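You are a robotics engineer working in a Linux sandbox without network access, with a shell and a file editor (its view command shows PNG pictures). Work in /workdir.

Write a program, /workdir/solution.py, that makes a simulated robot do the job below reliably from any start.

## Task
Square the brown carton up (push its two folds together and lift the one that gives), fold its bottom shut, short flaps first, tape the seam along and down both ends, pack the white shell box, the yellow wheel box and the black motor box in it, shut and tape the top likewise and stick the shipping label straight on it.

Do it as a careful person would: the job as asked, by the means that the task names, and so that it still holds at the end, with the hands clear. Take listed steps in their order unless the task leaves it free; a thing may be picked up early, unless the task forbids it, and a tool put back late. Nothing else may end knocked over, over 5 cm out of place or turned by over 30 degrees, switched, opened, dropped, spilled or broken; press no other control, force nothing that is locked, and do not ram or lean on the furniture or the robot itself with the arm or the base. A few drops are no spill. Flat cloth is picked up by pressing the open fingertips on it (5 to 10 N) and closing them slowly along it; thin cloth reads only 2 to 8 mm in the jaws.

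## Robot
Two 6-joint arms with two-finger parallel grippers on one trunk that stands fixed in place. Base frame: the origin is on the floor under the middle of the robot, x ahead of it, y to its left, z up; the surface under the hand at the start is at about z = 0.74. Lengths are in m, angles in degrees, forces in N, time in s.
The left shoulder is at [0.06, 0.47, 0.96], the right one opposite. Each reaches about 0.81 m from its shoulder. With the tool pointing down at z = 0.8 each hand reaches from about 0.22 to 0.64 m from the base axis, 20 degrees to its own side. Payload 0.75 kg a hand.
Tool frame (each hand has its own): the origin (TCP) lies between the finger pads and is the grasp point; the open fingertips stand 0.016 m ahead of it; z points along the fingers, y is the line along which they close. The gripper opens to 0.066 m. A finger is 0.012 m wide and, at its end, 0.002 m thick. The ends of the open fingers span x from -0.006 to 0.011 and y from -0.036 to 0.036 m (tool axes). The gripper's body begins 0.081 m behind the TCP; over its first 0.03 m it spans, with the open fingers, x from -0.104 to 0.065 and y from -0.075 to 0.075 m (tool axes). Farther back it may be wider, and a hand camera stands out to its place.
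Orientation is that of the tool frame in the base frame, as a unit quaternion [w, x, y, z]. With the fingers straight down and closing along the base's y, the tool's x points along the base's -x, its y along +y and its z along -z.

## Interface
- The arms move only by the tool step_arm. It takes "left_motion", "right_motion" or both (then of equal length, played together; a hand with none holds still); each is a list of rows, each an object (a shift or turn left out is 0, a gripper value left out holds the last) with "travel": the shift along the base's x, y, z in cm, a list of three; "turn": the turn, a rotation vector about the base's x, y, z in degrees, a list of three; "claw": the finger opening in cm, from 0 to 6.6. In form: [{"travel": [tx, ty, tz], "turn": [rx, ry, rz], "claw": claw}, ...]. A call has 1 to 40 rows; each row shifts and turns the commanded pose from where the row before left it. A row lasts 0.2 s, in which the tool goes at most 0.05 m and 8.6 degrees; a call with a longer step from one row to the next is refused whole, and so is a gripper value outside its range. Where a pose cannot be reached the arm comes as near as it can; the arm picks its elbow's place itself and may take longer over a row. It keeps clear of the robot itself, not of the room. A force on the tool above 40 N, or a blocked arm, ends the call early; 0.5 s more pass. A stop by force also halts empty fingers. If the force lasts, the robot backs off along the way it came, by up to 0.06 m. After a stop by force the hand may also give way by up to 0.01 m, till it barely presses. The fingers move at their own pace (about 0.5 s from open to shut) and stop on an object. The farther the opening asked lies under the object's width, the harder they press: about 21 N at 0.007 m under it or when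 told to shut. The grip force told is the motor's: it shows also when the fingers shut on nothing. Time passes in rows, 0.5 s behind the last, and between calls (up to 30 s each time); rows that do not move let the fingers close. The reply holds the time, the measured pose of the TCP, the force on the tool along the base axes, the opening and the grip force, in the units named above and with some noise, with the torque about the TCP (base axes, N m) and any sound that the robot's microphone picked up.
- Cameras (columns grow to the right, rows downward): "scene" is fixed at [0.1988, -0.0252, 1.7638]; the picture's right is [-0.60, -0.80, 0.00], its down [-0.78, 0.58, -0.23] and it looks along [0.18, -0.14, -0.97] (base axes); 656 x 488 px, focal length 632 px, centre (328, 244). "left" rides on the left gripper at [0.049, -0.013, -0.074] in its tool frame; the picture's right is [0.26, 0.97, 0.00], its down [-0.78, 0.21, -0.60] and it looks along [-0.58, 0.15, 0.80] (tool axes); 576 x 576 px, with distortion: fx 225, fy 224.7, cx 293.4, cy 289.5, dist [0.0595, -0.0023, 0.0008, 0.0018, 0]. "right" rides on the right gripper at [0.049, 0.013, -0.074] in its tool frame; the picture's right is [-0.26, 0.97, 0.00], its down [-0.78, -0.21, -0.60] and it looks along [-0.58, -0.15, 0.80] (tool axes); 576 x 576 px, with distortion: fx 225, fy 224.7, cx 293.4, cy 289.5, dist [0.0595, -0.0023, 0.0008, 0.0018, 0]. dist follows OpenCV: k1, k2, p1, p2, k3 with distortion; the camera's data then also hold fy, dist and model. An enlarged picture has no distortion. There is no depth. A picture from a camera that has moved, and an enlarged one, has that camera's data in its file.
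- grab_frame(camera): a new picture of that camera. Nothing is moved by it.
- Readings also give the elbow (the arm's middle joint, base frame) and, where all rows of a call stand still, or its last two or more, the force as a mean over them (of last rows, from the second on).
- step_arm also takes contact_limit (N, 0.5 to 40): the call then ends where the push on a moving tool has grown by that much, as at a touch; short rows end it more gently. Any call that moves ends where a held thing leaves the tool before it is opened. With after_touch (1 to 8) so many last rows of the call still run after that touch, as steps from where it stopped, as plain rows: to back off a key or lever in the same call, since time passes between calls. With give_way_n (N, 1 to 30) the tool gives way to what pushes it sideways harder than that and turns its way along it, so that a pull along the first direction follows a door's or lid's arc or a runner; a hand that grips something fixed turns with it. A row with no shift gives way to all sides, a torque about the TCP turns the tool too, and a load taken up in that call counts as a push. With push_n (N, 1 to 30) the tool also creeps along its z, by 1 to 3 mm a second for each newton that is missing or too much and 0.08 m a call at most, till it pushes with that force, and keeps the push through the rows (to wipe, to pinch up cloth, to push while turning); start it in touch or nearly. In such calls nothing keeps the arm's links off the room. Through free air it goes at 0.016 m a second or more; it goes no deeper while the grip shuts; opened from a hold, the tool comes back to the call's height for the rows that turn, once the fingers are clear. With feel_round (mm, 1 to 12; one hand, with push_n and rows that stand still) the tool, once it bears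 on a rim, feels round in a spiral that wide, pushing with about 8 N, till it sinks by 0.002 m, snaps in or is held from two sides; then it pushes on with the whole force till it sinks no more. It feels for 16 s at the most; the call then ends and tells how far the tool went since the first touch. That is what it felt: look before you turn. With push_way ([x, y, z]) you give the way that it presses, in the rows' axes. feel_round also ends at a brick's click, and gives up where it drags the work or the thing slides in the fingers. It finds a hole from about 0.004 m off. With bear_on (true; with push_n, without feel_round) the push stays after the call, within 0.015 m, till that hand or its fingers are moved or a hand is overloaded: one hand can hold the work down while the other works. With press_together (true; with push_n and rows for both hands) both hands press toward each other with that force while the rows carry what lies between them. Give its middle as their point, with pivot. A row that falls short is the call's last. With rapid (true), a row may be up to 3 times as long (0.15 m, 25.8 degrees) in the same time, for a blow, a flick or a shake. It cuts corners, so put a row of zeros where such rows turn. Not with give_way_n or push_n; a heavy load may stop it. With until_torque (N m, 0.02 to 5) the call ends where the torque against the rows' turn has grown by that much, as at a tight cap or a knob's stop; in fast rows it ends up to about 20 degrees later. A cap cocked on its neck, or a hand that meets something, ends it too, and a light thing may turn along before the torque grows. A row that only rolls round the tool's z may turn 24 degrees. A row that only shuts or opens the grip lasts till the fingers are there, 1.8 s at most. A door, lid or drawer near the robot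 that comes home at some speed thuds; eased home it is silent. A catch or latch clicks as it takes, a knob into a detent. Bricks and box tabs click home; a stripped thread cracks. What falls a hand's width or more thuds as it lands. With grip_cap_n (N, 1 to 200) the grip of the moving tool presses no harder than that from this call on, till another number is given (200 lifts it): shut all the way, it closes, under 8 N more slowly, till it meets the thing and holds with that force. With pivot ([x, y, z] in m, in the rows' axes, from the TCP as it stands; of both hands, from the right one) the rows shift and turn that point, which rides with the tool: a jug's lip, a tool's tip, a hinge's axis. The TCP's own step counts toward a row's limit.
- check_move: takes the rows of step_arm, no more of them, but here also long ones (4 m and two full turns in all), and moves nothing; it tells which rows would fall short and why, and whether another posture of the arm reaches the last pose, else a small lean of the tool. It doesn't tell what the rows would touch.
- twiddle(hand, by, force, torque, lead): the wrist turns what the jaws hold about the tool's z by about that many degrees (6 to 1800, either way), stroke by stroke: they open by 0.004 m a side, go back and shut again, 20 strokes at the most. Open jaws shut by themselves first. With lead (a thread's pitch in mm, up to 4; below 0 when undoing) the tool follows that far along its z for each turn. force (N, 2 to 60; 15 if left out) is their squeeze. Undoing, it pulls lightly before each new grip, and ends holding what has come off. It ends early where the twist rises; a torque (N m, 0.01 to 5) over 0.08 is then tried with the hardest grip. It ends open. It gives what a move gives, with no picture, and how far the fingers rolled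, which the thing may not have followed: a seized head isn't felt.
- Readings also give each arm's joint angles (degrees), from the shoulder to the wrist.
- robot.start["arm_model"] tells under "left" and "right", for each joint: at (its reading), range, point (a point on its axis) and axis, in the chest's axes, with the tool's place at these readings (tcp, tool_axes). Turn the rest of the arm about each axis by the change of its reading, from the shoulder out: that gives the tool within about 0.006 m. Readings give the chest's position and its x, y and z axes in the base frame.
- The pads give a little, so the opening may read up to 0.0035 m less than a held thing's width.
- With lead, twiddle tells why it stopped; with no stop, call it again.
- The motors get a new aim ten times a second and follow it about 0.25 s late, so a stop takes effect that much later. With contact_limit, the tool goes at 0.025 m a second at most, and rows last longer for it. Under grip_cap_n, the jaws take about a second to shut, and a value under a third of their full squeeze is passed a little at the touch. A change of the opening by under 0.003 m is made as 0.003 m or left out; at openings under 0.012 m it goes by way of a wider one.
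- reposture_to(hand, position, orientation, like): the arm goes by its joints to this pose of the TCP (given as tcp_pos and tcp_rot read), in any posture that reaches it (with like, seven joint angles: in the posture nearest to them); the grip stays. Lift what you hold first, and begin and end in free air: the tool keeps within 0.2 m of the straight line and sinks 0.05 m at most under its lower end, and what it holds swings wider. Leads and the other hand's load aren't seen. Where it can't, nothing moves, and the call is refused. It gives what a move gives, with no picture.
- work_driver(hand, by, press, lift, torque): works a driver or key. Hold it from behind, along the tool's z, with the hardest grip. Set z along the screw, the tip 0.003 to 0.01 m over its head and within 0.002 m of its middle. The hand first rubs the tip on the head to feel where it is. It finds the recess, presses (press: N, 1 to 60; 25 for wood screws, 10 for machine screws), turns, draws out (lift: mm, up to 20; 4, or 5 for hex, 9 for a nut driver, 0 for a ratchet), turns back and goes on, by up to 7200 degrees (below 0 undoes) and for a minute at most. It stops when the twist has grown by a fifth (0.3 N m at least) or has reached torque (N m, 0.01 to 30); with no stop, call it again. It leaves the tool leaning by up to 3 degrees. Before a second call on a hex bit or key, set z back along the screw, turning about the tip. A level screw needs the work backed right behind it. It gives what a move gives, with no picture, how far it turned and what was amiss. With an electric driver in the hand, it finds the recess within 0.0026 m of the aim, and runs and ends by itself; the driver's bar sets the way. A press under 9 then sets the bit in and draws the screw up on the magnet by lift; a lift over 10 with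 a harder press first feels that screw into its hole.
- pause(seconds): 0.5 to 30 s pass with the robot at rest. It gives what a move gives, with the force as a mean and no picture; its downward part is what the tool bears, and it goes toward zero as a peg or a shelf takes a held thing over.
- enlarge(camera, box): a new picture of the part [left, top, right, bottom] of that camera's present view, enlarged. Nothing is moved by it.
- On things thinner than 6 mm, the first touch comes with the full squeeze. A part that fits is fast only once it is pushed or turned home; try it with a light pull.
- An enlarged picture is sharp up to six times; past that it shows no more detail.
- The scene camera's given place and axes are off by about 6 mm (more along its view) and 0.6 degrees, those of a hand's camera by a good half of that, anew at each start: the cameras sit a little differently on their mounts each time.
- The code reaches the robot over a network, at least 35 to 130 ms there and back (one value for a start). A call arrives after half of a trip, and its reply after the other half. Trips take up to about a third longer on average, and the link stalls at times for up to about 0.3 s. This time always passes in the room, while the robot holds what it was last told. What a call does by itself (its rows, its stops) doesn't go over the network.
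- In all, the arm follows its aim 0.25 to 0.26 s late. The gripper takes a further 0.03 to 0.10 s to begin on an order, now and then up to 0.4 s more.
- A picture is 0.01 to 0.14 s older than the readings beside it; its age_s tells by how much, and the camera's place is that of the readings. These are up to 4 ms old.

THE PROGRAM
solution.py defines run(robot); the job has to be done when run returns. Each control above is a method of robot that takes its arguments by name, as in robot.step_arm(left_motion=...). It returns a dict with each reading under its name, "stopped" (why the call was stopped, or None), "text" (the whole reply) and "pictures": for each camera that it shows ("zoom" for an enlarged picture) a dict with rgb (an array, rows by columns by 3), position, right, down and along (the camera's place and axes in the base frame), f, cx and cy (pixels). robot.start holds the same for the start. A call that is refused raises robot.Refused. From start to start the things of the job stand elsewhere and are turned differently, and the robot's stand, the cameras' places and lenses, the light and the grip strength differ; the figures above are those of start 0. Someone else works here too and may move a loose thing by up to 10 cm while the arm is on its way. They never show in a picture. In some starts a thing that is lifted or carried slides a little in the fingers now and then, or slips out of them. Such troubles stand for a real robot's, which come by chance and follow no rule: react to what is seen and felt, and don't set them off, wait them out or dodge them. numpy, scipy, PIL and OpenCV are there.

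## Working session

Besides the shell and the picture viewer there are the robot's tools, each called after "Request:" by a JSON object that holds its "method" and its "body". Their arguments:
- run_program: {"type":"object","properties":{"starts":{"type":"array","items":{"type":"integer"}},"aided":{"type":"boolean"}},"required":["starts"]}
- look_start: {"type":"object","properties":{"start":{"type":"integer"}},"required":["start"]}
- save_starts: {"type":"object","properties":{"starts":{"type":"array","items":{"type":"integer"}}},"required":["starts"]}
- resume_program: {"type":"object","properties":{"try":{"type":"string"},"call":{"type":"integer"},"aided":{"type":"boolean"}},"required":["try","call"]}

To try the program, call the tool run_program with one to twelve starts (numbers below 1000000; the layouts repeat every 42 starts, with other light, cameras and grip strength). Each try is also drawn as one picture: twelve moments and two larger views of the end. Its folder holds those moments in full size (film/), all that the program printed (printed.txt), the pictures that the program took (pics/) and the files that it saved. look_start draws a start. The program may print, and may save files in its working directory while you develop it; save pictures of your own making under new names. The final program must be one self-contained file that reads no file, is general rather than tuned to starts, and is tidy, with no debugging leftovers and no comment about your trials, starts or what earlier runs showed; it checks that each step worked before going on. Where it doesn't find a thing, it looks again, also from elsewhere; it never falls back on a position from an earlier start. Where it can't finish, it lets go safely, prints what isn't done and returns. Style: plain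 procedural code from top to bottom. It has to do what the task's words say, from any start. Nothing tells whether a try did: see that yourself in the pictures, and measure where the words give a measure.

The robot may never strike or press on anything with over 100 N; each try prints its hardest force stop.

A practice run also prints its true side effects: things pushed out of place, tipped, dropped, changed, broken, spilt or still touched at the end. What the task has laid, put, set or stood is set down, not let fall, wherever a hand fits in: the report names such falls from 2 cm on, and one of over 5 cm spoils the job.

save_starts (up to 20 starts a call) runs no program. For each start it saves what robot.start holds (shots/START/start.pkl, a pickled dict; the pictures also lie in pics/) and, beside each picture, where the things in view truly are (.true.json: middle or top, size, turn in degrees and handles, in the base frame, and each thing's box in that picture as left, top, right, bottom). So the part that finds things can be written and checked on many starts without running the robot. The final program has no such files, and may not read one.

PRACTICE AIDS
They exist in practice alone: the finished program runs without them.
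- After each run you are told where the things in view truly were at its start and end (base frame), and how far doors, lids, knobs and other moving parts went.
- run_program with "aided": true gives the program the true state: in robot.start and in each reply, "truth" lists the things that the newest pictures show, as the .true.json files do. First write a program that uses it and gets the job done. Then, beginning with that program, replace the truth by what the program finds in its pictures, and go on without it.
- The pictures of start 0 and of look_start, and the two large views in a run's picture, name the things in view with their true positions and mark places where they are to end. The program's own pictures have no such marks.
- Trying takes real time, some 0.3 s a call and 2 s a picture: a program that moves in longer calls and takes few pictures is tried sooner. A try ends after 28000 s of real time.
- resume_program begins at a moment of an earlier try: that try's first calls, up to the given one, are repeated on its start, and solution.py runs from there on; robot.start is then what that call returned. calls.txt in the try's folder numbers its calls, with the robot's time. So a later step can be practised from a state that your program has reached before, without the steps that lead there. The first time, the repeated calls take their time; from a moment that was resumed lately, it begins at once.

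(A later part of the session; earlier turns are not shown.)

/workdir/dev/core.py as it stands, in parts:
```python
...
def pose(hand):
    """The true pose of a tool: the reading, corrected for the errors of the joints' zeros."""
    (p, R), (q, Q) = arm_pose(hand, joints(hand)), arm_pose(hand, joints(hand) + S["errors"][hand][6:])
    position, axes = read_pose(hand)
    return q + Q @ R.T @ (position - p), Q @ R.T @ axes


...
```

Request:
{"method": "run_program", "body": {"starts": [0,5,16,19,29,32,33,10], "aided": true}}

```text
start 0: the program ran to its end; ended at 674 s after 351 calls; force stops 1, the hardest at 45 N; side effects: sold shell is still touched; sold wheels is still touched; sold motor is still touched; picture: runs/101_start0/film.png
truly, at the start (base frame, m): brown carton middle [0.361, -0.189, 0.742], turned -67.0 degrees; white shell box middle [0.282, 0.018, 0.774], turned -160.0 degrees; brown carton inside top [0.32, -0.206, 0.818], turned -67.0 degrees; yellow wheel box middle [0.316, 0.117, 0.755], turned 4.0 degrees; black motor box middle [0.331, 0.189, 0.758], turned -32.0 degrees; shipping label middle [0.459, 0.133, 0.815], turned -82.0 degrees; label feeder middle [0.496, 0.138, 0.777], turned -82.0 degrees; brown carton left top flap middle [0.426, -0.123, 0.748], turned to 0.0 degrees (shut 90.0, open 0.0); brown carton back wall middle [0.42, -0.327, 0.751], turned to 178.0 degrees (shut 90.0, open 0.0); brown carton left wall middle [0.348, -0.156, 0.748], turned to 2.0 degrees (shut 90.0, open 0.0); brown carton back top flap middle [0.502, -0.292, 0.751], turned to 0.0 degrees (shut 90.0, open 0.0); brown carton back bottom flap middle [0.338, -0.361, 0.751], turned to 0.0 degrees (shut 90.0, open 0.0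); brown carton front top flap middle [0.443, -0.154, 0.742], turned to 0.0 degrees (shut 90.0, open 0.0); brown carton left bottom flap middle [0.269, -0.19, 0.748], turned to 0.0 degrees (shut 90.0, open 0.0); red tape gun middle [0.389, -0.549, 0.769], turned 7.0 degrees; brown carton front bottom flap middle [0.28, -0.223, 0.742], turned to 0.0 degrees (shut 90.0, open 0.0)
truly, at the end (base frame, m): brown carton middle [0.414, -0.31, 0.792], turned -140.0 degrees; white shell box middle [-0.086, -0.001, 0.867], turned 89.0 degrees; brown carton inside top [0.364, -0.252, 0.748], turned -140.0 degrees; yellow wheel box middle [0.001, 0.046, 0.848], turned -91.0 degrees; black motor box middle [0.002, -0.064, 0.851], turned -91.0 degrees; shipping label middle [0.459, 0.133, 0.815], turned -82.0 degrees; brown carton back top flap middle [0.309, -0.192, 0.881], turned to -7.1 degrees (shut 90.0, open 0.0); brown carton right top flap middle [0.277, -0.326, 0.877], turned to -1.0 degrees (shut 90.0, open 0.0); brown carton left top flap middle [0.448, -0.181, 0.877], turned to 0.8 degrees (shut 90.0, open 0.0); brown carton front top flap middle [0.413, -0.31, 0.881], turned to 0.9 degrees (shut 90.0, open 0.0); brown carton back wall middle [0.312, -0.195, 0.793], turned to 91.4 degrees (shut 90.0, open 0.0); brown carton right wall middle [0.277, -0.325, 0.793], turned to 88.6 degrees (shut 90.0, open 0.0); brown carton left wall middle [0.448, -0.18, 0.793], turned to 88.6 degrees (shut 90.0, open 0.0); brown carton back bottom flap middle [0.336, -0.224, 0.742], turned to 89.9 degrees (shut 90.0, open 0.0); brown carton right bottom flap middle [0.306, -0.3, 0.746], turned to 89.8 degrees (shut 90.0, open 0.0); brown carton left bottom flap middle [0.419, -0.205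, 0.746], turned to 89.8 degrees (shut 90.0, open 0.0)
truly, parts that move: brown carton left top flap turns from 90 (shut) to 0 (open) degrees: 0 at the start, 0 to 0.8 on the way, 0.8 at the end; brown carton back wall turns from 90 (shut) to 0 (open) degrees: 178 at the start, 45 to 178 on the way, 91.4 at the end; brown carton left wall turns from 90 (shut) to 0 (open) degrees: 2 at the start, 2 to 135 on the way, 88.6 at the end; brown carton back top flap turns from 90 (shut) to 0 (open) degrees: 0 at the start, -11.4 to 2.5 on the way, -7.1 at the end; brown carton back bottom flap turns from 90 (shut) to 0 (open) degrees: 0 at the start, -9.2 to 90.3 on the way, 89.9 at the end; brown carton front top flap turns from 90 (shut) to 0 (open) degrees: 0 at the start, -1.2 to 3.5 on the way, 0.9 at the end; brown carton left bottom flap turns from 90 (shut) to 0 (open) degrees: 0 at the start, 0 to 108.2 on the way, 89.8 at the end; brown carton front bottom flap turns from 90 (shut) to 0 (open) degrees: 0 at the start, -0.3 to 90.3 on the way, 90.2 at the end
TROUBLE in turn the carton can't be found
## END call 351

start 5: the program ran to its end; ended at 607 s after 316 calls; force stops 0; side effects: sold shell is still touched; sold wheels is still touched; sold motor is still touched; picture: runs/101_start5/film.png
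truly, at the start (base frame, m): brown carton middle [0.451, -0.072, 0.742], turned -71.0 degrees; white shell box middle [0.386, 0.126, 0.774], turned -28.0 degrees; brown carton inside top [0.408, -0.086, 0.818], turned -71.0 degrees; yellow wheel box middle [0.476, 0.252, 0.755], turned 143.0 degrees; black motor box middle [0.359, 0.292, 0.758], turned 179.0 degrees; shipping label middle [0.587, 0.213, 0.815], turned -89.0 degrees; brown carton left bottom flap middle [0.359, -0.066, 0.748], turned to 0.0 degrees (shut 90.0, open 0.0); brown carton front bottom flap middle [0.366, -0.1, 0.742], turned to 0.0 degrees (shut 90.0, open 0.0); brown carton left wall middle [0.439, -0.038, 0.748], turned to 2.0 degrees (shut 90.0, open 0.0); brown carton back bottom flap middle [0.414, -0.242, 0.751], turned to 0.0 degrees (shut 90.0, open 0.0); brown carton left top flap middle [0.52, -0.011, 0.748], turned to 0.0 degrees (shut 90.0, open 0.0); brown carton front top flap middle [0.535, -0.043, 0.742], turned to 0.0 degrees (shut 90.0, open 0.0); brown carton back wall middle [0.499, -0.214, 0.751], turned to 178.0 degrees (shut 90.0, open 0.0); brown carton back top flap middle [0.583, -0.185, 0.751], turned to 0.0 degrees (shut 90.0, open 0.0); label feeder middle [0.625, 0.214, 0.777], turned -89.0 degrees; red tote middle [0.475, 0.52, 0.754], turned -90.0 degrees
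truly, at the end (base frame, m): brown carton middle [0.484, -0.04, 0.866], turned 134.0 degrees; white shell box middle [-0.084, 0.003, 0.867], turned -90.0 degrees; brown carton inside top [0.429, -0.094, 0.911], turned 134.0 degrees; yellow wheel box middle [0.006, 0.049, 0.848], turned 90.0 degrees; black motor box middle [0.006, -0.063, 0.851], turned 90.0 degrees; shipping label middle [0.587, 0.213, 0.815], turned -89.0 degrees; brown carton right bottom flap middle [0.38, -0.041, 0.913], turned to 89.7 degrees (shut 90.0, open 0.0); brown carton back bottom flap middle [0.404, -0.123, 0.917], turned to 89.9 degrees (shut 90.0, open 0.0); brown carton right wall middle [0.352, -0.015, 0.866], turned to 91.2 degrees (shut 90.0, open 0.0); brown carton back wall middle [0.376, -0.15, 0.866], turned to 88.8 degrees (shut 90.0, open 0.0); brown carton front bottom flap middle [0.457, -0.067, 0.917], turned to 89.9 degrees (shut 90.0, open 0.0); brown carton left bottom flap middle [0.481, -0.148, 0.913], turned to 89.7 degrees (shut 90.0, open 0.0); brown carton right top flap middle [0.353, -0.015, 0.782], turned to 1.2 degrees (shut 90.0, open 0.0); brown carton left wall middle [0.508, -0.175, 0.866], turned to 91.2 degrees (shut 90.0, open 0.0); brown carton back top flap middle [0.377, -0.149, 0.778], turned to 1.2 degrees (shut 90.0, open 0.0); brown carton front top flap middle [0.483, -0.041, 0.778], turned to 2.4 degrees (shut 90.0, open 0.0)
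truly, parts that move: brown carton left bottom flap turns from 90 (shut) to 0 (open) degrees: 0 at the start, 0 to 105.9 on the way, 89.7 at the end; brown carton front bottom flap turns from 90 (shut) to 0 (open) degrees: 0 at the start, 0 to 90.3 on the way, 89.9 at the end; brown carton left wall turns from 90 (shut) to 0 (open) degrees: 2 at the start, 2 to 135 on the way, 91.2 at the end; brown carton back bottom flap turns from 90 (shut) to 0 (open) degrees: 0 at the start, -8.1 to 90.4 on the way, 89.9 at the end; brown carton left top flap turns from 90 (shut) to 0 (open) degrees: 0 at the start, 0 to 0 on the way, 0 at the end; brown carton front top flap turns from 90 (shut) to 0 (open) degrees: 0 at the start, -7.3 to 5.2 on the way, 2.4 at the end; brown carton back wall turns from 90 (shut) to 0 (open) degrees: 178 at the start, 45 to 178 on the way, 88.8 at the end; brown carton back top flap turns from 90 (shut) to 0 (open) degrees: 0 at the start, -4.7 to 2.6 on the way, 1.2 at the end
TROUBLE in turn the carton can't be found
## END call 316

start 16: the program ran to its end; ended at 335 s after 171 calls; force stops 0; side effects: parcel left bottom is still touched; parcel back bottom is still touched; parcel right bottom is still touched; parcel front bottom is still touched; sold shell is still touched; sold wheels is still touched; picture: runs/101_start16/film.png
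truly, at the start (base frame, m): brown carton middle [0.345, -0.249, 0.742], turned -65.0 degrees; white shell box middle [0.482, -0.036, 0.774], turned -12.0 degrees; brown carton inside top [0.304, -0.268, 0.818], turned -65.0 degrees; yellow wheel box middle [0.308, 0.053, 0.755], turned -8.0 degrees; black motor box middle [0.375, 0.129, 0.758], turned 121.0 degrees; shipping label middle [0.469, 0.096, 0.815], turned -89.0 degrees; brown carton back wall middle [0.407, -0.386, 0.751], turned to 178.0 degrees (shut 90.0, open 0.0); label feeder middle [0.507, 0.096, 0.777], turned -89.0 degrees; brown carton back bottom flap middle [0.326, -0.423, 0.751], turned to 0.0 degrees (shut 90.0, open 0.0); brown carton left top flap middle [0.407, -0.182, 0.748], turned to 0.0 degrees (shut 90.0, open 0.0); brown carton back top flap middle [0.488, -0.349, 0.751], turned to 0.0 degrees (shut 90.0, open 0.0); brown carton left wall middle [0.33, -0.218, 0.748], turned to 2.0 degrees (shut 90.0, open 0.0); brown carton front top flap middle [0.425, -0.212, 0.742], turned to 0.0 degrees (shut 90.0, open 0.0); red tape gun middle [0.439, -0.599, 0.769], turned 7.0 degrees; brown carton front bottom flap middle [0.264, -0.287, 0.742], turned to 0.0 degrees (shut 90.0, open 0.0); brown carton left bottom flap middle [0.253, -0.253, 0.748], turned to 0.0 degrees (shut 90.0, open 0.0)
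truly, at the end (base frame, m): brown carton middle [0.406, -0.093, 0.866], turned 140.0 degrees; white shell box middle [-0.086, 0.005, 0.867], turned 89.0 degrees; brown carton inside top [0.357, -0.152, 0.911], turned 140.0 degrees; yellow wheel box middle [0.004, 0.048, 0.848], turned -90.0 degrees; black motor box middle [0.002, -0.067, 0.851], turned 90.0 degrees; shipping label middle [0.469, 0.096, 0.815], turned -89.0 degrees; brown carton left bottom flap middle [0.413, -0.197, 0.913], turned to 90.8 degrees (shut 90.0, open 0.0); brown carton right bottom flap middle [0.298, -0.104, 0.91], turned to 95.3 degrees (shut 90.0, open 0.0); brown carton front bottom flap middle [0.389, -0.113, 0.944], turned to 44.2 degrees (shut 90.0, open 0.0); brown carton back bottom flap middle [0.325, -0.184, 0.939], turned to 55.8 degrees (shut 90.0, open 0.0); brown carton left wall middle [0.441, -0.222, 0.866], turned to 88.6 degrees (shut 90.0, open 0.0); brown carton right wall middle [0.27, -0.079, 0.866], turned to 88.6 degrees (shut 90.0, open 0.0); brown carton back wall middle [0.305, -0.209, 0.866], turned to 91.4 degrees (shut 90.0, open 0.0); brown carton left top flap middle [0.441, -0.223, 0.782], turned to -0.0 degrees (shut 90.0, open 0.0); brown carton right top flap middle [0.27, -0.079, 0.782], turned to 0.0 degrees (shut 90.0, open 0.0); brown carton front top flap middle [0.406, -0.093, 0.778], turned to 1.4 degrees (shut 90.0, open 0.0)
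truly, parts that move: brown carton back wall turns from 90 (shut) to 0 (open) degrees: 178 at the start, 45 to 178 on the way, 91.4 at the end; brown carton back bottom flap turns from 90 (shut) to 0 (open) degrees: 0 at the start, -9.2 to 55.8 on the way, 55.8 at the end; brown carton left top flap turns from 90 (shut) to 0 (open) degrees: 0 at the start, 0 to 0 on the way, -0 at the end; brown carton back top flap turns from 90 (shut) to 0 (open) degrees: 0 at the start, 0 to 0.4 on the way, 0.3 at the end; brown carton left wall turns from 90 (shut) to 0 (open) degrees: 2 at the start, 2 to 135 on the way, 88.6 at the end; brown carton front top flap turns from 90 (shut) to 0 (open) degrees: 0 at the start, 0 to 1.9 on the way, 1.4 at the end; brown carton front bottom flap turns from 90 (shut) to 0 (open) degrees: 0 at the start, 0 to 44.3 on the way, 44.2 at the end; brown carton left bottom flap turns from 90 (shut) to 0 (open) degrees: 0 at the start, 0 to 108.6 on the way, 90.8 at the end
TROUBLE in shut the flaps jammed
## END call 171

start 19: the program ran to its end; ended at 461 s after 228 calls; force stops 2, the hardest at 40 N; side effects: sold shell is still touched; sold wheels is still touched; sold motor is still touched; picture: runs/101_start19/film.png
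truly, at the start (base frame, m): brown carton middle [0.42, -0.207, 0.742], turned -97.0 degrees; white shell box middle [0.414, -0.018, 0.774], turned -8.0 degrees; brown carton inside top [0.376, -0.202, 0.818], turned -97.0 degrees; yellow wheel box middle [0.259, -0.031, 0.755], turned 23.0 degrees; black motor box middle [0.329, 0.097, 0.758], turned -133.0 degrees; shipping label middle [0.473, 0.102, 0.815], turned -83.0 degrees; label feeder middle [0.511, 0.107, 0.777], turned -83.0 degrees; brown carton left bottom flap middle [0.34, -0.162, 0.748], turned to 0.0 degrees (shut 90.0, open 0.0); brown carton left wall middle [0.424, -0.172, 0.748], turned to 2.0 degrees (shut 90.0, open 0.0); brown carton back wall middle [0.403, -0.356, 0.751], turned to 178.0 degrees (shut 90.0, open 0.0); brown carton back bottom flap middle [0.315, -0.346, 0.751], turned to 0.0 degrees (shut 90.0, open 0.0); brown carton front bottom flap middle [0.332, -0.197, 0.742], turned to 0.0 degrees (shut 90.0, open 0.0); brown carton back top flap middle [0.491, -0.366, 0.751], turned to 0.0 degrees (shut 90.0, open 0.0); red tote middle [0.375, 0.37, 0.754], turned -90.0 degrees; brown carton left top flap middle [0.509, -0.181, 0.748], turned to 0.0 degrees (shut 90.0, open 0.0); brown carton front top flap middle [0.508, -0.217, 0.742], turned to 0.0 degrees (shut 90.0, open 0.0)
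truly, at the end (base frame, m): brown carton middle [0.324, -0.131, 0.742], turned -92.0 degrees; white shell box middle [-0.077, 0.0, 0.867], turned 89.0 degrees; brown carton inside top [0.28, -0.129, 0.818], turned -92.0 degrees; yellow wheel box middle [0.009, 0.044, 0.848], turned -90.0 degrees; black motor box middle [0.008, -0.068, 0.851], turned 90.0 degrees; shipping label middle [0.473, 0.102, 0.815], turned -83.0 degrees; brown carton left bottom flap middle [0.241, -0.093, 0.748], turned to 0.3 degrees (shut 90.0, open 0.0); brown carton left wall middle [0.326, -0.096, 0.748], turned to 2.0 degrees (shut 90.0, open 0.0); brown carton back wall middle [0.319, -0.281, 0.751], turned to 178.0 degrees (shut 90.0, open 0.0); brown carton back bottom flap middle [0.231, -0.278, 0.751], turned to 0.4 degrees (shut 90.0, open 0.0); brown carton front bottom flap middle [0.236, -0.128, 0.742], turned to 0.0 degrees (shut 90.0, open 0.0); brown carton left top flap middle [0.411, -0.099, 0.748], turned to 0.3 degrees (shut 90.0, open 0.0); brown carton back top flap middle [0.408, -0.284, 0.751], turned to 0.5 degrees (shut 90.0, open 0.0); brown carton front top flap middle [0.413, -0.134, 0.742], turned to 0.0 degrees (shut 90.0, open 0.0); label feeder middle [0.511, 0.107, 0.777], turned -83.0 degrees
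truly, parts that move: brown carton left bottom flap turns from 90 (shut) to 0 (open) degrees: 0 at the start, 0 to 0.3 on the way, 0.3 at the end; brown carton left wall turns from 90 (shut) to 0 (open) degrees: 2 at the start, 2 to 2.1 on the way, 2 at the end; brown carton back wall turns from 90 (shut) to 0 (open) degrees: 178 at the start, 178 to 178 on the way, 178 at the end; brown carton back bottom flap turns from 90 (shut) to 0 (open) degrees: 0 at the start, 0 to 0.5 on the way, 0.4 at the end; brown carton front bottom flap turns from 90 (shut) to 0 (open) degrees: 0 at the start, 0 to 0.1 on the way, 0 at the end; brown carton back top flap turns from 90 (shut) to 0 (open) degrees: 0 at the start, 0 to 0.5 on the way, 0.5 at the end; brown carton left top flap turns from 90 (shut) to 0 (open) degrees: 0 at the start, 0 to 0.3 on the way, 0.3 at the end; brown carton front top flap turns from 90 (shut) to 0 (open) degrees: 0 at the start, 0 to 0.1 on the way, 0 at the end
TROUBLE in square the carton doesn't stay square
## END call 228

start 29: the program ran to its end; ended at 631 s after 323 calls; force stops 0; side effects: sold shell is still touched; sold wheels is still touched; sold motor is still touched; picture: runs/101_start29/film.png
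truly, at the start (base frame, m): brown carton middle [0.477, -0.157, 0.742], turned -87.0 degrees; white shell box middle [0.557, 0.024, 0.774], turned 0.0 degrees; brown carton inside top [0.433, -0.159, 0.818], turned -87.0 degrees; yellow wheel box middle [0.453, 0.149, 0.755], turned 3.0 degrees; black motor box middle [0.334, 0.099, 0.758], turned -61.0 degrees; shipping label middle [0.576, 0.149, 0.815], turned -87.0 degrees; brown carton front bottom flap middle [0.389, -0.161, 0.742], turned to 0.0 degrees (shut 90.0, open 0.0); brown carton back bottom flap middle [0.395, -0.311, 0.751], turned to 0.0 degrees (shut 90.0, open 0.0); brown carton left bottom flap middle [0.391, -0.126, 0.748], turned to 0.0 degrees (shut 90.0, open 0.0); brown carton back wall middle [0.484, -0.307, 0.751], turned to 178.0 degrees (shut 90.0, open 0.0); brown carton left wall middle [0.476, -0.122, 0.748], turned to 2.0 degrees (shut 90.0, open 0.0); brown carton front top flap middle [0.566, -0.153, 0.742], turned to 0.0 degrees (shut 90.0, open 0.0); brown carton back top flap middle [0.573, -0.303, 0.751], turned to 0.0 degrees (shut 90.0, open 0.0); brown carton left top flap middle [0.561, -0.118, 0.748], turned to 0.0 degrees (shut 90.0, open 0.0); label feeder middle [0.614, 0.151, 0.777], turned -87.0 degrees; red tape gun middle [0.489, -0.549, 0.769], turned 7.0 degrees
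truly, at the end (base frame, m): brown carton middle [0.476, -0.022, 0.866], turned 136.0 degrees; white shell box middle [-0.083, 0.001, 0.867], turned -90.0 degrees; brown carton inside top [0.423, -0.077, 0.911], turned 136.0 degrees; yellow wheel box middle [0.006, 0.045, 0.848], turned -90.0 degrees; black motor box middle [0.006, -0.062, 0.851], turned -90.0 degrees; shipping label middle [0.576, 0.149, 0.815], turned -87.0 degrees; brown carton right bottom flap middle [0.37, -0.026, 0.913], turned to 89.9 degrees (shut 90.0, open 0.0); brown carton back bottom flap middle [0.396, -0.105, 0.917], turned to 89.9 degrees (shut 90.0, open 0.0); brown carton right wall middle [0.342, 0.0, 0.866], turned to 90.0 degrees (shut 90.0, open 0.0); brown carton back wall middle [0.369, -0.133, 0.866], turned to 90.0 degrees (shut 90.0, open 0.0); brown carton front bottom flap middle [0.449, -0.049, 0.917], turned to 90.2 degrees (shut 90.0, open 0.0); brown carton left bottom flap middle [0.476, -0.128, 0.913], turned to 89.9 degrees (shut 90.0, open 0.0); brown carton left wall middle [0.503, -0.155, 0.866], turned to 90.0 degrees (shut 90.0, open 0.0); brown carton right top flap middle [0.342, 0.0, 0.782], turned to -0.1 degrees (shut 90.0, open 0.0); brown carton back top flap middle [0.369, -0.133, 0.778], turned to -1.3 degrees (shut 90.0, open 0.0); brown carton front top flap middle [0.475, -0.022, 0.778], turned to 1.7 degrees (shut 90.0, open 0.0)
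truly, parts that move: brown carton front bottom flap turns from 90 (shut) to 0 (open) degrees: 0 at the start, 0 to 90.3 on the way, 90.2 at the end; brown carton back bottom flap turns from 90 (shut) to 0 (open) degrees: 0 at the start, -8.3 to 90.3 on the way, 89.9 at the end; brown carton left bottom flap turns from 90 (shut) to 0 (open) degrees: 0 at the start, 0 to 108.2 on the way, 89.9 at the end; brown carton back wall turns from 90 (shut) to 0 (open) degrees: 178 at the start, 45 to 178 on the way, 90 at the end; brown carton left wall turns from 90 (shut) to 0 (open) degrees: 2 at the start, 2 to 135 on the way, 90 at the end; brown carton front top flap turns from 90 (shut) to 0 (open) degrees: 0 at the start, -1.4 to 5.5 on the way, 1.7 at the end; brown carton back top flap turns from 90 (shut) to 0 (open) degrees: 0 at the start, -3.7 to 3.5 on the way, -1.3 at the end; brown carton left top flap turns from 90 (shut) to 0 (open) degrees: 0 at the start, 0 to 0 on the way, 0 at the end
TROUBLE in turn the carton can't be found
## END call 323

start 32: the program ran to its end; ended at 303 s after 165 calls; force stops 0; side effects: parcel left bottom is still touched; parcel back bottom is still touched; parcel right bottom is still touched; parcel front bottom is still touched; sold shell is still touched; sold wheels is still touched; picture: runs/101_start32/film.png
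truly, at the start (base frame, m): brown carton middle [0.424, -0.041, 0.742], turned -67.0 degrees; white shell box middle [0.557, 0.174, 0.774], turned 21.0 degrees; brown carton inside top [0.383, -0.058, 0.818], turned -67.0 degrees; yellow wheel box middle [0.348, 0.156, 0.755], turned 122.0 degrees; black motor box middle [0.368, 0.301, 0.758], turned -63.0 degrees; shipping label middle [0.509, 0.303, 0.815], turned -84.0 degrees; brown carton left bottom flap middle [0.332, -0.041, 0.748], turned to 0.0 degrees (shut 90.0, open 0.0); brown carton front bottom flap middle [0.342, -0.075, 0.742], turned to 0.0 degrees (shut 90.0, open 0.0); brown carton left wall middle [0.41, -0.008, 0.748], turned to 2.0 degrees (shut 90.0, open 0.0); brown carton back bottom flap middle [0.4, -0.213, 0.751], turned to 0.0 degrees (shut 90.0, open 0.0); brown carton back wall middle [0.482, -0.179, 0.751], turned to 178.0 degrees (shut 90.0, open 0.0); brown carton left top flap middle [0.488, 0.025, 0.748], turned to 0.0 degrees (shut 90.0, open 0.0); brown carton front top flap middle [0.506, -0.006, 0.742], turned to 0.0 degrees (shut 90.0, open 0.0); brown carton back top flap middle [0.564, -0.145, 0.751], turned to 0.0 degrees (shut 90.0, open 0.0); label feeder middle [0.547, 0.307, 0.777], turned -84.0 degrees; red tape gun middle [0.489, -0.399, 0.769], turned 7.0 degrees
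truly, at the end (base frame, m): brown carton middle [0.424, -0.098, 0.866], turned 140.0 degrees; white shell box middle [-0.081, -0.004, 0.867], turned -89.0 degrees; brown carton inside top [0.375, -0.157, 0.911], turned 140.0 degrees; yellow wheel box middle [0.004, 0.047, 0.848], turned 90.0 degrees; black motor box middle [0.002, -0.063, 0.851], turned -90.0 degrees; shipping label middle [0.509, 0.303, 0.815], turned -84.0 degrees; brown carton left bottom flap middle [0.43, -0.2, 0.913], turned to 89.5 degrees (shut 90.0, open 0.0); brown carton right bottom flap middle [0.315, -0.109, 0.91], turned to 94.2 degrees (shut 90.0, open 0.0); brown carton front bottom flap middle [0.408, -0.117, 0.946], turned to 40.7 degrees (shut 90.0, open 0.0); brown carton back bottom flap middle [0.339, -0.19, 0.942], turned to 48.6 degrees (shut 90.0, open 0.0); brown carton left wall middle [0.459, -0.226, 0.866], turned to 87.4 degrees (shut 90.0, open 0.0); brown carton right wall middle [0.286, -0.084, 0.866], turned to 87.4 degrees (shut 90.0, open 0.0); brown carton back wall middle [0.321, -0.212, 0.866], turned to 92.6 degrees (shut 90.0, open 0.0); brown carton right top flap middle [0.286, -0.083, 0.782], turned to 0.0 degrees (shut 90.0, open 0.0); brown carton left top flap middle [0.459, -0.226, 0.782], turned to -0.1 degrees (shut 90.0, open 0.0); brown carton front top flap middle [0.424, -0.098, 0.778], turned to 0.9 degrees (shut 90.0, open 0.0)
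truly, parts that move: brown carton left bottom flap turns from 90 (shut) to 0 (open) degrees: 0 at the start, 0 to 108.4 on the way, 89.5 at the end; brown carton front bottom flap turns from 90 (shut) to 0 (open) degrees: 0 at the start, 0 to 40.7 on the way, 40.7 at the end; brown carton left wall turns from 90 (shut) to 0 (open) degrees: 2 at the start, 2 to 135 on the way, 87.4 at the end; brown carton back bottom flap turns from 90 (shut) to 0 (open) degrees: 0 at the start, -6.6 to 48.6 on the way, 48.6 at the end; brown carton back wall turns from 90 (shut) to 0 (open) degrees: 178 at the start, 45 to 178 on the way, 92.6 at the end; brown carton left top flap turns from 90 (shut) to 0 (open) degrees: 0 at the start, -0.1 to 0 on the way, -0.1 at the end; brown carton front top flap turns from 90 (shut) to 0 (open) degrees: 0 at the start, 0 to 1.7 on the way, 0.9 at the end; brown carton back top flap turns from 90 (shut) to 0 (open) degrees: 0 at the start, -1.5 to 0.1 on the way, 0.1 at the end
TROUBLE in shut the flaps jammed
## END call 165

start 33: the program ran to its end; ended at 289 s after 154 calls; force stops 0; side effects: parcel left bottom is still touched; parcel right bottom is still touched; parcel front bottom is still touched; sold shell is still touched; sold wheels is still touched; sold motor is still touched; picture: runs/101_start33/film.png
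truly, at the start (base frame, m): brown carton middle [0.387, -0.205, 0.742], turned -82.0 degrees; white shell box middle [0.358, -0.021, 0.774], turned -167.0 degrees; brown carton inside top [0.343, -0.211, 0.818], turned -82.0 degrees; yellow wheel box middle [0.226, -0.003, 0.755], turned 93.0 degrees; black motor box middle [0.317, 0.168, 0.758], turned 109.0 degrees; shipping label middle [0.427, 0.118, 0.815], turned -80.0 degrees; brown carton back wall middle [0.407, -0.354, 0.751], turned to 178.0 degrees (shut 90.0, open 0.0); brown carton back bottom flap middle [0.319, -0.366, 0.751], turned to 0.0 degrees (shut 90.0, open 0.0); label feeder middle [0.464, 0.125, 0.777], turned -80.0 degrees; brown carton back top flap middle [0.495, -0.342, 0.751], turned to 0.0 degrees (shut 90.0, open 0.0); brown carton left bottom flap middle [0.298, -0.182, 0.748], turned to 0.0 degrees (shut 90.0, open 0.0); brown carton left wall middle [0.382, -0.17, 0.748], turned to 2.0 degrees (shut 90.0, open 0.0); brown carton front bottom flap middle [0.299, -0.217, 0.742], turned to 0.0 degrees (shut 90.0, open 0.0); brown carton front top flap middle [0.475, -0.193, 0.742], turned to 0.0 degrees (shut 90.0, open 0.0); brown carton left top flap middle [0.466, -0.159, 0.748], turned to 0.0 degrees (shut 90.0, open 0.0); red tape gun middle [0.389, -0.549, 0.769], turned 7.0 degrees
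truly, at the end (base frame, m): brown carton middle [0.387, -0.117, 0.867], turned 133.0 degrees; white shell box middle [-0.091, -0.002, 0.867], turned -90.0 degrees; brown carton inside top [0.331, -0.17, 0.911], turned 133.0 degrees; yellow wheel box middle [-0.002, 0.045, 0.848], turned 90.0 degrees; black motor box middle [-0.006, -0.066, 0.851], turned 89.0 degrees; shipping label middle [0.427, 0.119, 0.815], turned -80.0 degrees; brown carton left bottom flap middle [0.382, -0.225, 0.918], turned to 83.7 degrees (shut 90.0, open 0.0); brown carton right bottom flap middle [0.281, -0.117, 0.918], turned to 83.9 degrees (shut 90.0, open 0.0); brown carton front bottom flap middle [0.376, -0.128, 0.953], turned to 23.0 degrees (shut 90.0, open 0.0); brown carton back bottom flap middle [0.286, -0.214, 0.953], turned to 21.2 degrees (shut 90.0, open 0.0); brown carton left wall middle [0.408, -0.252, 0.867], turned to 90.3 degrees (shut 90.0, open 0.0); brown carton right wall middle [0.255, -0.089, 0.867], turned to 90.3 degrees (shut 90.0, open 0.0); brown carton back wall middle [0.276, -0.223, 0.866], turned to 89.7 degrees (shut 90.0, open 0.0); brown carton left top flap middle [0.408, -0.252, 0.782], turned to 0.0 degrees (shut 90.0, open 0.0); brown carton right top flap middle [0.255, -0.089, 0.782], turned to 0.0 degrees (shut 90.0, open 0.0); brown carton front top flap middle [0.387, -0.118, 0.778], turned to 0.8 degrees (shut 90.0, open 0.0)
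truly, parts that move: brown carton back wall turns from 90 (shut) to 0 (open) degrees: 178 at the start, 45 to 178 on the way, 89.7 at the end; brown carton back bottom flap turns from 90 (shut) to 0 (open) degrees: 0 at the start, -8.6 to 44.5 on the way, 21.2 at the end; brown carton back top flap turns from 90 (shut) to 0 (open) degrees: 0 at the start, -0.4 to 0 on the way, -0.4 at the end; brown carton left bottom flap turns from 90 (shut) to 0 (open) degrees: 0 at the start, 0 to 109.6 on the way, 83.7 at the end; brown carton left wall turns from 90 (shut) to 0 (open) degrees: 2 at the start, 2 to 135 on the way, 90.3 at the end; brown carton front bottom flap turns from 90 (shut) to 0 (open) degrees: 0 at the start, 0 to 26.9 on the way, 23 at the end; brown carton front top flap turns from 90 (shut) to 0 (open) degrees: 0 at the start, 0 to 2.1 on the way, 0.8 at the end; brown carton left top flap turns from 90 (shut) to 0 (open) degrees: 0 at the start, 0 to 0 on the way, 0 at the end
TROUBLE in shut the flaps jammed
## END call 154

start 10: the program ran to its end; ended at 307 s after 166 calls; force stops 0; side effects: parcel back bottom is still touched; parcel right bottom is still touched; parcel front bottom is still touched; sold shell is still touched; sold wheels is still touched; sold motor is still touched; picture: runs/101_start10/film.png
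truly, at the start (base frame, m): brown carton middle [0.404, -0.25, 0.742], turned -75.0 degrees; white shell box middle [0.401, -0.018, 0.774], turned 140.0 degrees; brown carton inside top [0.361, -0.261, 0.818], turned -75.0 degrees; yellow wheel box middle [0.41, 0.12, 0.755], turned -44.0 degrees; black motor box middle [0.542, -0.059, 0.758], turned 160.0 degrees; shipping label middle [0.57, 0.064, 0.815], turned -94.0 degrees; brown carton left bottom flap middle [0.313, -0.238, 0.748], turned to 0.0 degrees (shut 90.0, open 0.0); brown carton left wall middle [0.395, -0.216, 0.748], turned to 2.0 degrees (shut 90.0, open 0.0); brown carton front bottom flap middle [0.318, -0.273, 0.742], turned to 0.0 degrees (shut 90.0, open 0.0); brown carton back bottom flap middle [0.356, -0.418, 0.751], turned to 0.0 degrees (shut 90.0, open 0.0); brown carton back wall middle [0.442, -0.395, 0.751], turned to 178.0 degrees (shut 90.0, open 0.0); brown carton left top flap middle [0.477, -0.195, 0.748], turned to 0.0 degrees (shut 90.0, open 0.0); brown carton front top flap middle [0.49, -0.228, 0.742], turned to 0.0 degrees (shut 90.0, open 0.0); brown carton right bottom flap middle [0.368, -0.451, 0.744], turned to -0.0 degrees (shut 90.0, open 0.0); brown carton right wall middle [0.451, -0.429, 0.744], turned to 2.0 degrees (shut 90.0, open 0.0); brown carton back top flap middle [0.528, -0.373, 0.751], turned to 0.0 degrees (shut 90.0, open 0.0)
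truly, at the end (base frame, m): brown carton middle [0.424, -0.096, 0.866], turned 139.0 degrees; white shell box middle [-0.085, 0.002, 0.867], turned 89.0 degrees; brown carton inside top [0.374, -0.154, 0.911], turned 139.0 degrees; yellow wheel box middle [0.004, 0.047, 0.848], turned -90.0 degrees; black motor box middle [0.004, -0.063, 0.851], turned -93.0 degrees; shipping label middle [0.57, 0.064, 0.815], turned -94.0 degrees; brown carton right bottom flap middle [0.316, -0.105, 0.914], turned to 88.7 degrees (shut 90.0, open 0.0); brown carton left bottom flap middle [0.428, -0.201, 0.914], turned to 88.5 degrees (shut 90.0, open 0.0); brown carton front bottom flap middle [0.404, -0.12, 0.939], turned to 54.6 degrees (shut 90.0, open 0.0); brown carton back bottom flap middle [0.339, -0.188, 0.942], turned to 48.6 degrees (shut 90.0, open 0.0); brown carton right wall middle [0.287, -0.08, 0.866], turned to 88.2 degrees (shut 90.0, open 0.0); brown carton left wall middle [0.456, -0.226, 0.866], turned to 88.2 degrees (shut 90.0, open 0.0); brown carton back wall middle [0.32, -0.209, 0.866], turned to 91.8 degrees (shut 90.0, open 0.0); brown carton right top flap middle [0.288, -0.08, 0.782], turned to 0.0 degrees (shut 90.0, open 0.0); brown carton left top flap middle [0.456, -0.226, 0.782], turned to -0.0 degrees (shut 90.0, open 0.0); brown carton front top flap middle [0.424, -0.097, 0.778], turned to 0.2 degrees (shut 90.0, open 0.0)
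truly, parts that move: brown carton left bottom flap turns from 90 (shut) to 0 (open) degrees: 0 at the start, 0 to 108.9 on the way, 88.5 at the end; brown carton left wall turns from 90 (shut) to 0 (open) degrees: 2 at the start, 2 to 135 on the way, 88.2 at the end; brown carton front bottom flap turns from 90 (shut) to 0 (open) degrees: 0 at the start, 0 to 54.6 on the way, 54.6 at the end; brown carton back bottom flap turns from 90 (shut) to 0 (open) degrees: 0 at the start, -8.4 to 48.6 on the way, 48.6 at the end; brown carton back wall turns from 90 (shut) to 0 (open) degrees: 178 at the start, 45 to 178 on the way, 91.8 at the end; brown carton left top flap turns from 90 (shut) to 0 (open) degrees: 0 at the start, 0 to 0 on the way, -0 at the end; brown carton front top flap turns from 90 (shut) to 0 (open) degrees: 0 at the start, 0 to 3.8 on the way, 0.2 at the end; brown carton right bottom flap turns from 90 (shut) to 0 (open) degrees: -0 at the start, -0 to 106.5 on the way, 88.7 at the end
TROUBLE in shut the flaps jammed
## END call 166
```

```bash
cd /workdir; cat > dev/lg.sh <<'E'
#!/bin/bash
# lg.sh run from-pattern [to-pattern]
for d in /workdir/runs/$1; do echo "== $(basename $d)"; sed -n "/$2/,/${3:-## END}/p" $d/log.txt | grep -v "heard: rip$" | sed 's/; the commanded pose.*//; s/approached as far as the arm can: //; s/(the readings are.*//; s/(1 is at the shoulder)//' | cut -c1-150; done
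E
chmod +x dev/lg.sh; cat runs/101_start0/log.txt | grep -v "heard: rip$" | cut -c1-150; dev/lg.sh "101_start[1-5]*" "MARK stand"
```

```text
   feeder [461 138 813] 9 q0.57 err [2 5 -2] 0.6 
   gun [307 -573 770] 8 q0.49 err [9 5 1] 0.7 
   white [285 21 772] 21 q0.40 err [3 3 -2] 0.7 
   yellow [318 120 753] 5 q0.38 err [2 3 -2] 1.1 
   black [333 193 755] -31 q0.45 err [2 4 -3] 0.6 
   lie [397 -254 745] -66.3 th1 [0 -1 0 0] q[28 42] err [5 4 -2] 1.0 -1 [- -1 0 0]
## MARK bearings call 37 t=53.6
   white [344 10 773] 21 q0.58 err [4 4 -1] 0.6 moved [59 -11 1]
   white [344 10 773] 20 q0.65 err [4 4 -1] 0.3 moved [0 0 0]
   white [-82 -1 869] -90 q0.67 err [4 0 2] 1.1 moved [1 -1 2]
   yellow [318 120 753] 5 q0.59 err [2 3 -2] 1.1 moved [0 0 0]
   yellow [4 47 849] -90 q0.58 err [3 1 1] 0.6 moved [-2 2 1]
   black [333 192 755] -31 q0.54 err [2 3 -3] 0.7 moved [0 -1 0]
   black [7 -65 849] -90 q0.41 err [5 -1 -2] 1.0 moved [1 0 -2]
## MARK clear call 84 t=155.8
   lie [397 -254 744] -66.2 th2 [1 -2 -1 0] q[38] err [7 4 -3] 0.8 -0 [- -2 -1 0]
   goal [ 0.32 -0.21  0.74] -96 0.7583313944429584
   lie [320 -212 743] -90.4 th2 [1 -2 -1 0] q[41] err [6 4 -3] 0.7 -0 [- -2 -1 0]
## MARK placed call 105 t=193.6
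   lie [319 -134 816] -89.9 th91 [0 1 -1 0] q[45 39 14 16] err [5 3 -3] 0.6 0 [0 1 -1 0]
## MARK square call 121 t=239.2
   std [373 -148 867] -45.3 th88 [0 -1 -3 -7] q[34 34] err [5 3 1] 0.5 0 [0 -1 -2 1]
## MARK stand call 138 t=275.3
   std [374 -147 865] -45.5 th90 [57 57 -2 -7] q[38] err [5 4 -2] 0.6 0 [1 0 -2 1]
## MARK creased call 150 t=294.8
  !! call 162 stopped in row 2 (right hand): the held thing left the tool; the commanded pose is now the measured one
   NOT FOUND [374 -147 865] -45.5 th90 [57 57 -2 -7] q[13 11] err [41 27 -1] 9.6 -0 [-27 -29 -28 -33]
   std [339 -171 865] -54.4 th90 [83 85 26 27] q[38] err [6 4 -1] 0.7 0 [-1 -1 0 0]
   std [344 -166 864] -51.9 th89 [89 89 13 92] q[34 12] err [5 3 -2] 0.4 1 [-1 -1 -2 2]
   std [343 -167 865] -51.7 th89 [89 91 88 86] q[40] err [7 4 -1] 0.7 0 [-1 1 1 -4]
## MARK shut call 213 t=385.1
   gun [309 -573 767] 8 q0.62 err [11 5 -2] 0.8 moved [1 1 -3]
## MARK gun call 228 t=419.3
## MARK down call 275 t=467.3
  !! call 278 heard: snap
   gun [317 -570 768] 9 q0.61 err [11 6 -1] 0.9 moved [8 2 0]
   std [343 -167 866] -52.1 th89 [90 89 92 91] q[33 33] err [6 5 -1] 0.7 -0 [0 -1 1 1]
   tape [42 49 49 44 34 0 78] False
## MARK tape call 302 t=526.5
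   lie [407 -93 816] -44.8 th91 [1 -1 0 1] q[44] err [5 5 -3] 0.9 -0 [0 0 -2 -]
## MARK laid call 317 t=563.7
  !! call 329 right hand out of reach, approached as far as the arm can: row 24 (row 24: joint 6 at its end (1 is at the shoulder); short by 0.002 m a
   NOT FOUND [407 -93 816] -44.8 th91 [1 -1 0 1] q[8 24] err [44 160 23] 94.9 3 [-89 -91 -90 -89] TILT 90
   NOT FOUND [407 -93 816] -44.8 th91 [1 -1 0 1] q[14 15] err [44 160 23] 94.9 3 [-89 -91 -90 -89] TILT 90
   NOT FOUND [407 -93 816] -44.8 th91 [1 -1 0 1] q[13 9] err [44 160 23] 94.9 3 [-89 -91 -90 -89] TILT 90
  !! call 348 stopped in row 20 (left hand): the force on the tool passed its limit at 45 N (the readings are from after the stop) (hand on the other 
   NOT FOUND [407 -93 816] -44.8 th91 [1 -1 0 1] q[12 16] err [44 160 23] 94.9 3 [-89 -91 -90 -89] TILT 90
TROUBLE in turn the carton can't be found
## END call 351
== 101_start10
## MARK stand call 141 t=271.0
   std [375 -156 865] -44.6 th88 [57 56 -1 -6] q[38] err [2 0 -1] 0.2 -0 [0 1 -2 1]
## MARK creased call 153 t=291.1
  !! call 165 stopped in row 1 (left hand): the held thing left the tool
TROUBLE in shut the flaps jammed
## END call 166
== 101_start16
## MARK stand call 146 t=295.4
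   std [366 -147 863] -44.4 th90 [57 57 -1 -7] q[34 34] err [3 -4 -4] -0.3 -0 [0 0 -2 1]
## MARK creased call 157 t=314.7
  !! call 170 stopped in row 1 (right hand): the held thing left the tool
TROUBLE in shut the flaps jammed
## END call 171
== 101_start19
== 101_start29
## MARK stand call 126 t=259.1
   std [377 -153 867] -45.5 th91 [56 55 2 -8] q[36] err [0 -2 0] -0.2 0 [-1 1 1 -1]
## MARK creased call 138 t=280.0
  !! call 153 stopped in row 9 (left hand): the held thing left the tool
   NOT FOUND [377 -153 867] -45.5 th91 [56 55 2 -8] q[12 10] err [36 16 0] 8.9 1 [-27 -28 -22 -31]
   std [339 -172 867] -55.2 th90 [82 83 24 22] q[34 11] err [-1 -3 0] -0.6 0 [-1 0 1 -1]
   std [355 -165 865] -51.4 th90 [90 89 24 91] q[33 33] err [-1 -4 -1] -0.2 0 [0 -1 0 0]
   std [355 -165 865] -51.5 th90 [92 90 89 87] q[39] err [0 -1 -1] -0.3 0 [2 0 1 -3]
## MARK shut call 200 t=375.0
   gun [395 -579 768] 7 q0.61 err [-3 -1 -1] -0.2 moved [0 1 -2]
## MARK gun call 213 t=408.0
  !! call 240 heard: rip, rip
## MARK down call 258 t=455.2
  !! call 261 heard: snap
   gun [401 -581 768] 8 q0.59 err [-2 -1 -1] -0.7 moved [5 -2 0]
   NOT FOUND [355 -165 865] -51.5 th90 [92 90 89 87] q[27 30] err [-3 -2 -1] -0.4 -0 [2 0 -1 -3]
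   NOT FOUND [355 -165 865] -51.5 th90 [92 90 89 87] q[28 28] err [-3 -2 -1] -0.4 -0 [2 0 -1 -3]
   std [356 -167 866] -51.5 th90 [92 90 91 88] q[30 30] err [-2 -4 0] -0.4 -0 [2 0 1 -2]
   tape [57 62 68 66 63 0 80] False
## MARK tape call 294 t=552.0
   NOT FOUND [356 -167 866] -51.5 th90 [92 90 91 88] q[12 16] err [-67 -89 0] -7.6 -0 [2 0 1 -2]
   NOT FOUND [356 -167 866] -51.5 th90 [92 90 91 88] q[8 18] err [-67 -89 0] -7.6 -0 [2 0 1 -2]
   NOT FOUND [356 -167 866] -51.5 th90 [92 90 91 88] q[7 17] err [-67 -89 0] -7.6 -0 [2 0 1 -2]
  !! call 320 left hand out of reach, row 17 (row 17: the arm would meet the other arm; short by 0.004 m and 2.0 degrees)
   NOT FOUND [356 -167 866] -51.5 th90 [92 90 91 88] q[8 21] err [-67 -89 0] -7.6 -0 [2 0 1 -2]
TROUBLE in turn the carton can't be found
## END call 323
== 101_start32
## MARK stand call 141 t=266.7
   std [375 -152 867] -46.5 th91 [59 57 -1 -3] q[37] err [-2 -2 1] -0.3 1 [1 0 -1 3]
## MARK creased call 153 t=287.3
  !! call 164 stopped in row 2 (right hand): the held thing left the tool
TROUBLE in shut the flaps jammed
## END call 165
== 101_start33
## MARK stand call 130 t=256.6
   std [369 -143 868] -45.4 th90 [56 57 -1 -6] q[39] err [10 3 1] 0.2 0 [-2 1 -1 1]
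## MARK creased call 142 t=273.9
  !! call 153 stopped in row 2 (right hand): the held thing left the tool
TROUBLE in shut the flaps jammed
## END call 154
== 101_start5
## MARK stand call 137 t=273.0
   std [376 -157 866] -45.4 th90 [57 55 -1 -7] q[37] err [2 -5 -1] -0.3 0 [1 0 -1 1]
## MARK creased call 148 t=293.4
   std [346 -178 867] -52.0 th92 [87 87 26 22] q[35 13] err [3 -4 0] -0.0 -0 [-1 -1 1 -1]
   NOT FOUND [346 -178 867] -52.0 th92 [87 87 26 22] q[30 14] err [-3 -13 1] -2.3 1 [-3 -3 14 -68]
   NOT FOUND [346 -178 867] -52.0 th92 [87 87 26 22] q[29 17] err [-3 -13 1] -2.3 1 [-3 -3 14 -68]
   std [352 -170 864] -49.7 th91 [89 89 13 90] q[30 14] err [2 -5 -2] -0.0 -0 [-1 -1 0 0]
   std [345 -173 867] -49.7 th91 [89 89 91 90] q[40] err [3 -3 0] 0.1 -0 [-1 -1 1 -1]
## MARK shut call 208 t=393.2
   gun [401 -481 769] 7 q0.58 err [3 -3 0] -0.1 moved [1 0 -1]
## MARK gun call 220 t=426.8
  !! call 235 heard: snap, rip
   GUN NOT SEEN q0.21
## MARK down call 263 t=473.1
  !! call 266 heard: snap
   gun [405 -488 769] 12 q0.57 err [2 -4 0] -0.3 moved [4 -6 0]
   std [339 -172 866] -51.6 th91 [89 90 91 91] q[34 35] err [2 -4 0] -0.2 -0 [-1 0 1 1]
   tape [68 73 77 77 77 0 0] False
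## MARK tape call 287 t=528.9
   NOT FOUND [339 -172 866] -51.6 th91 [89 90 91 91] q[12 12] err [-91 -78 0] -5.8 0 [-1 0 1 1]
   NOT FOUND [339 -172 866] -51.6 th91 [89 90 91 91] q[7 16] err [-91 -78 0] -5.8 0 [-1 0 1 1]
   NOT FOUND [339 -172 866] -51.6 th91 [89 90 91 91] q[7 17] err [-91 -78 0] -5.8 0 [-1 0 1 1]
  !! call 313 left hand out of reach, row 1 (row 1: the arm would meet the other arm; short by 0.012 m and 1.0 degrees) / right hand out of reach, app
   NOT FOUND [339 -172 866] -51.6 th91 [89 90 91 91] q[7 18] err [-91 -78 0] -5.8 0 [-1 0 1 1]
TROUBLE in turn the carton can't be found
## END call 316
```

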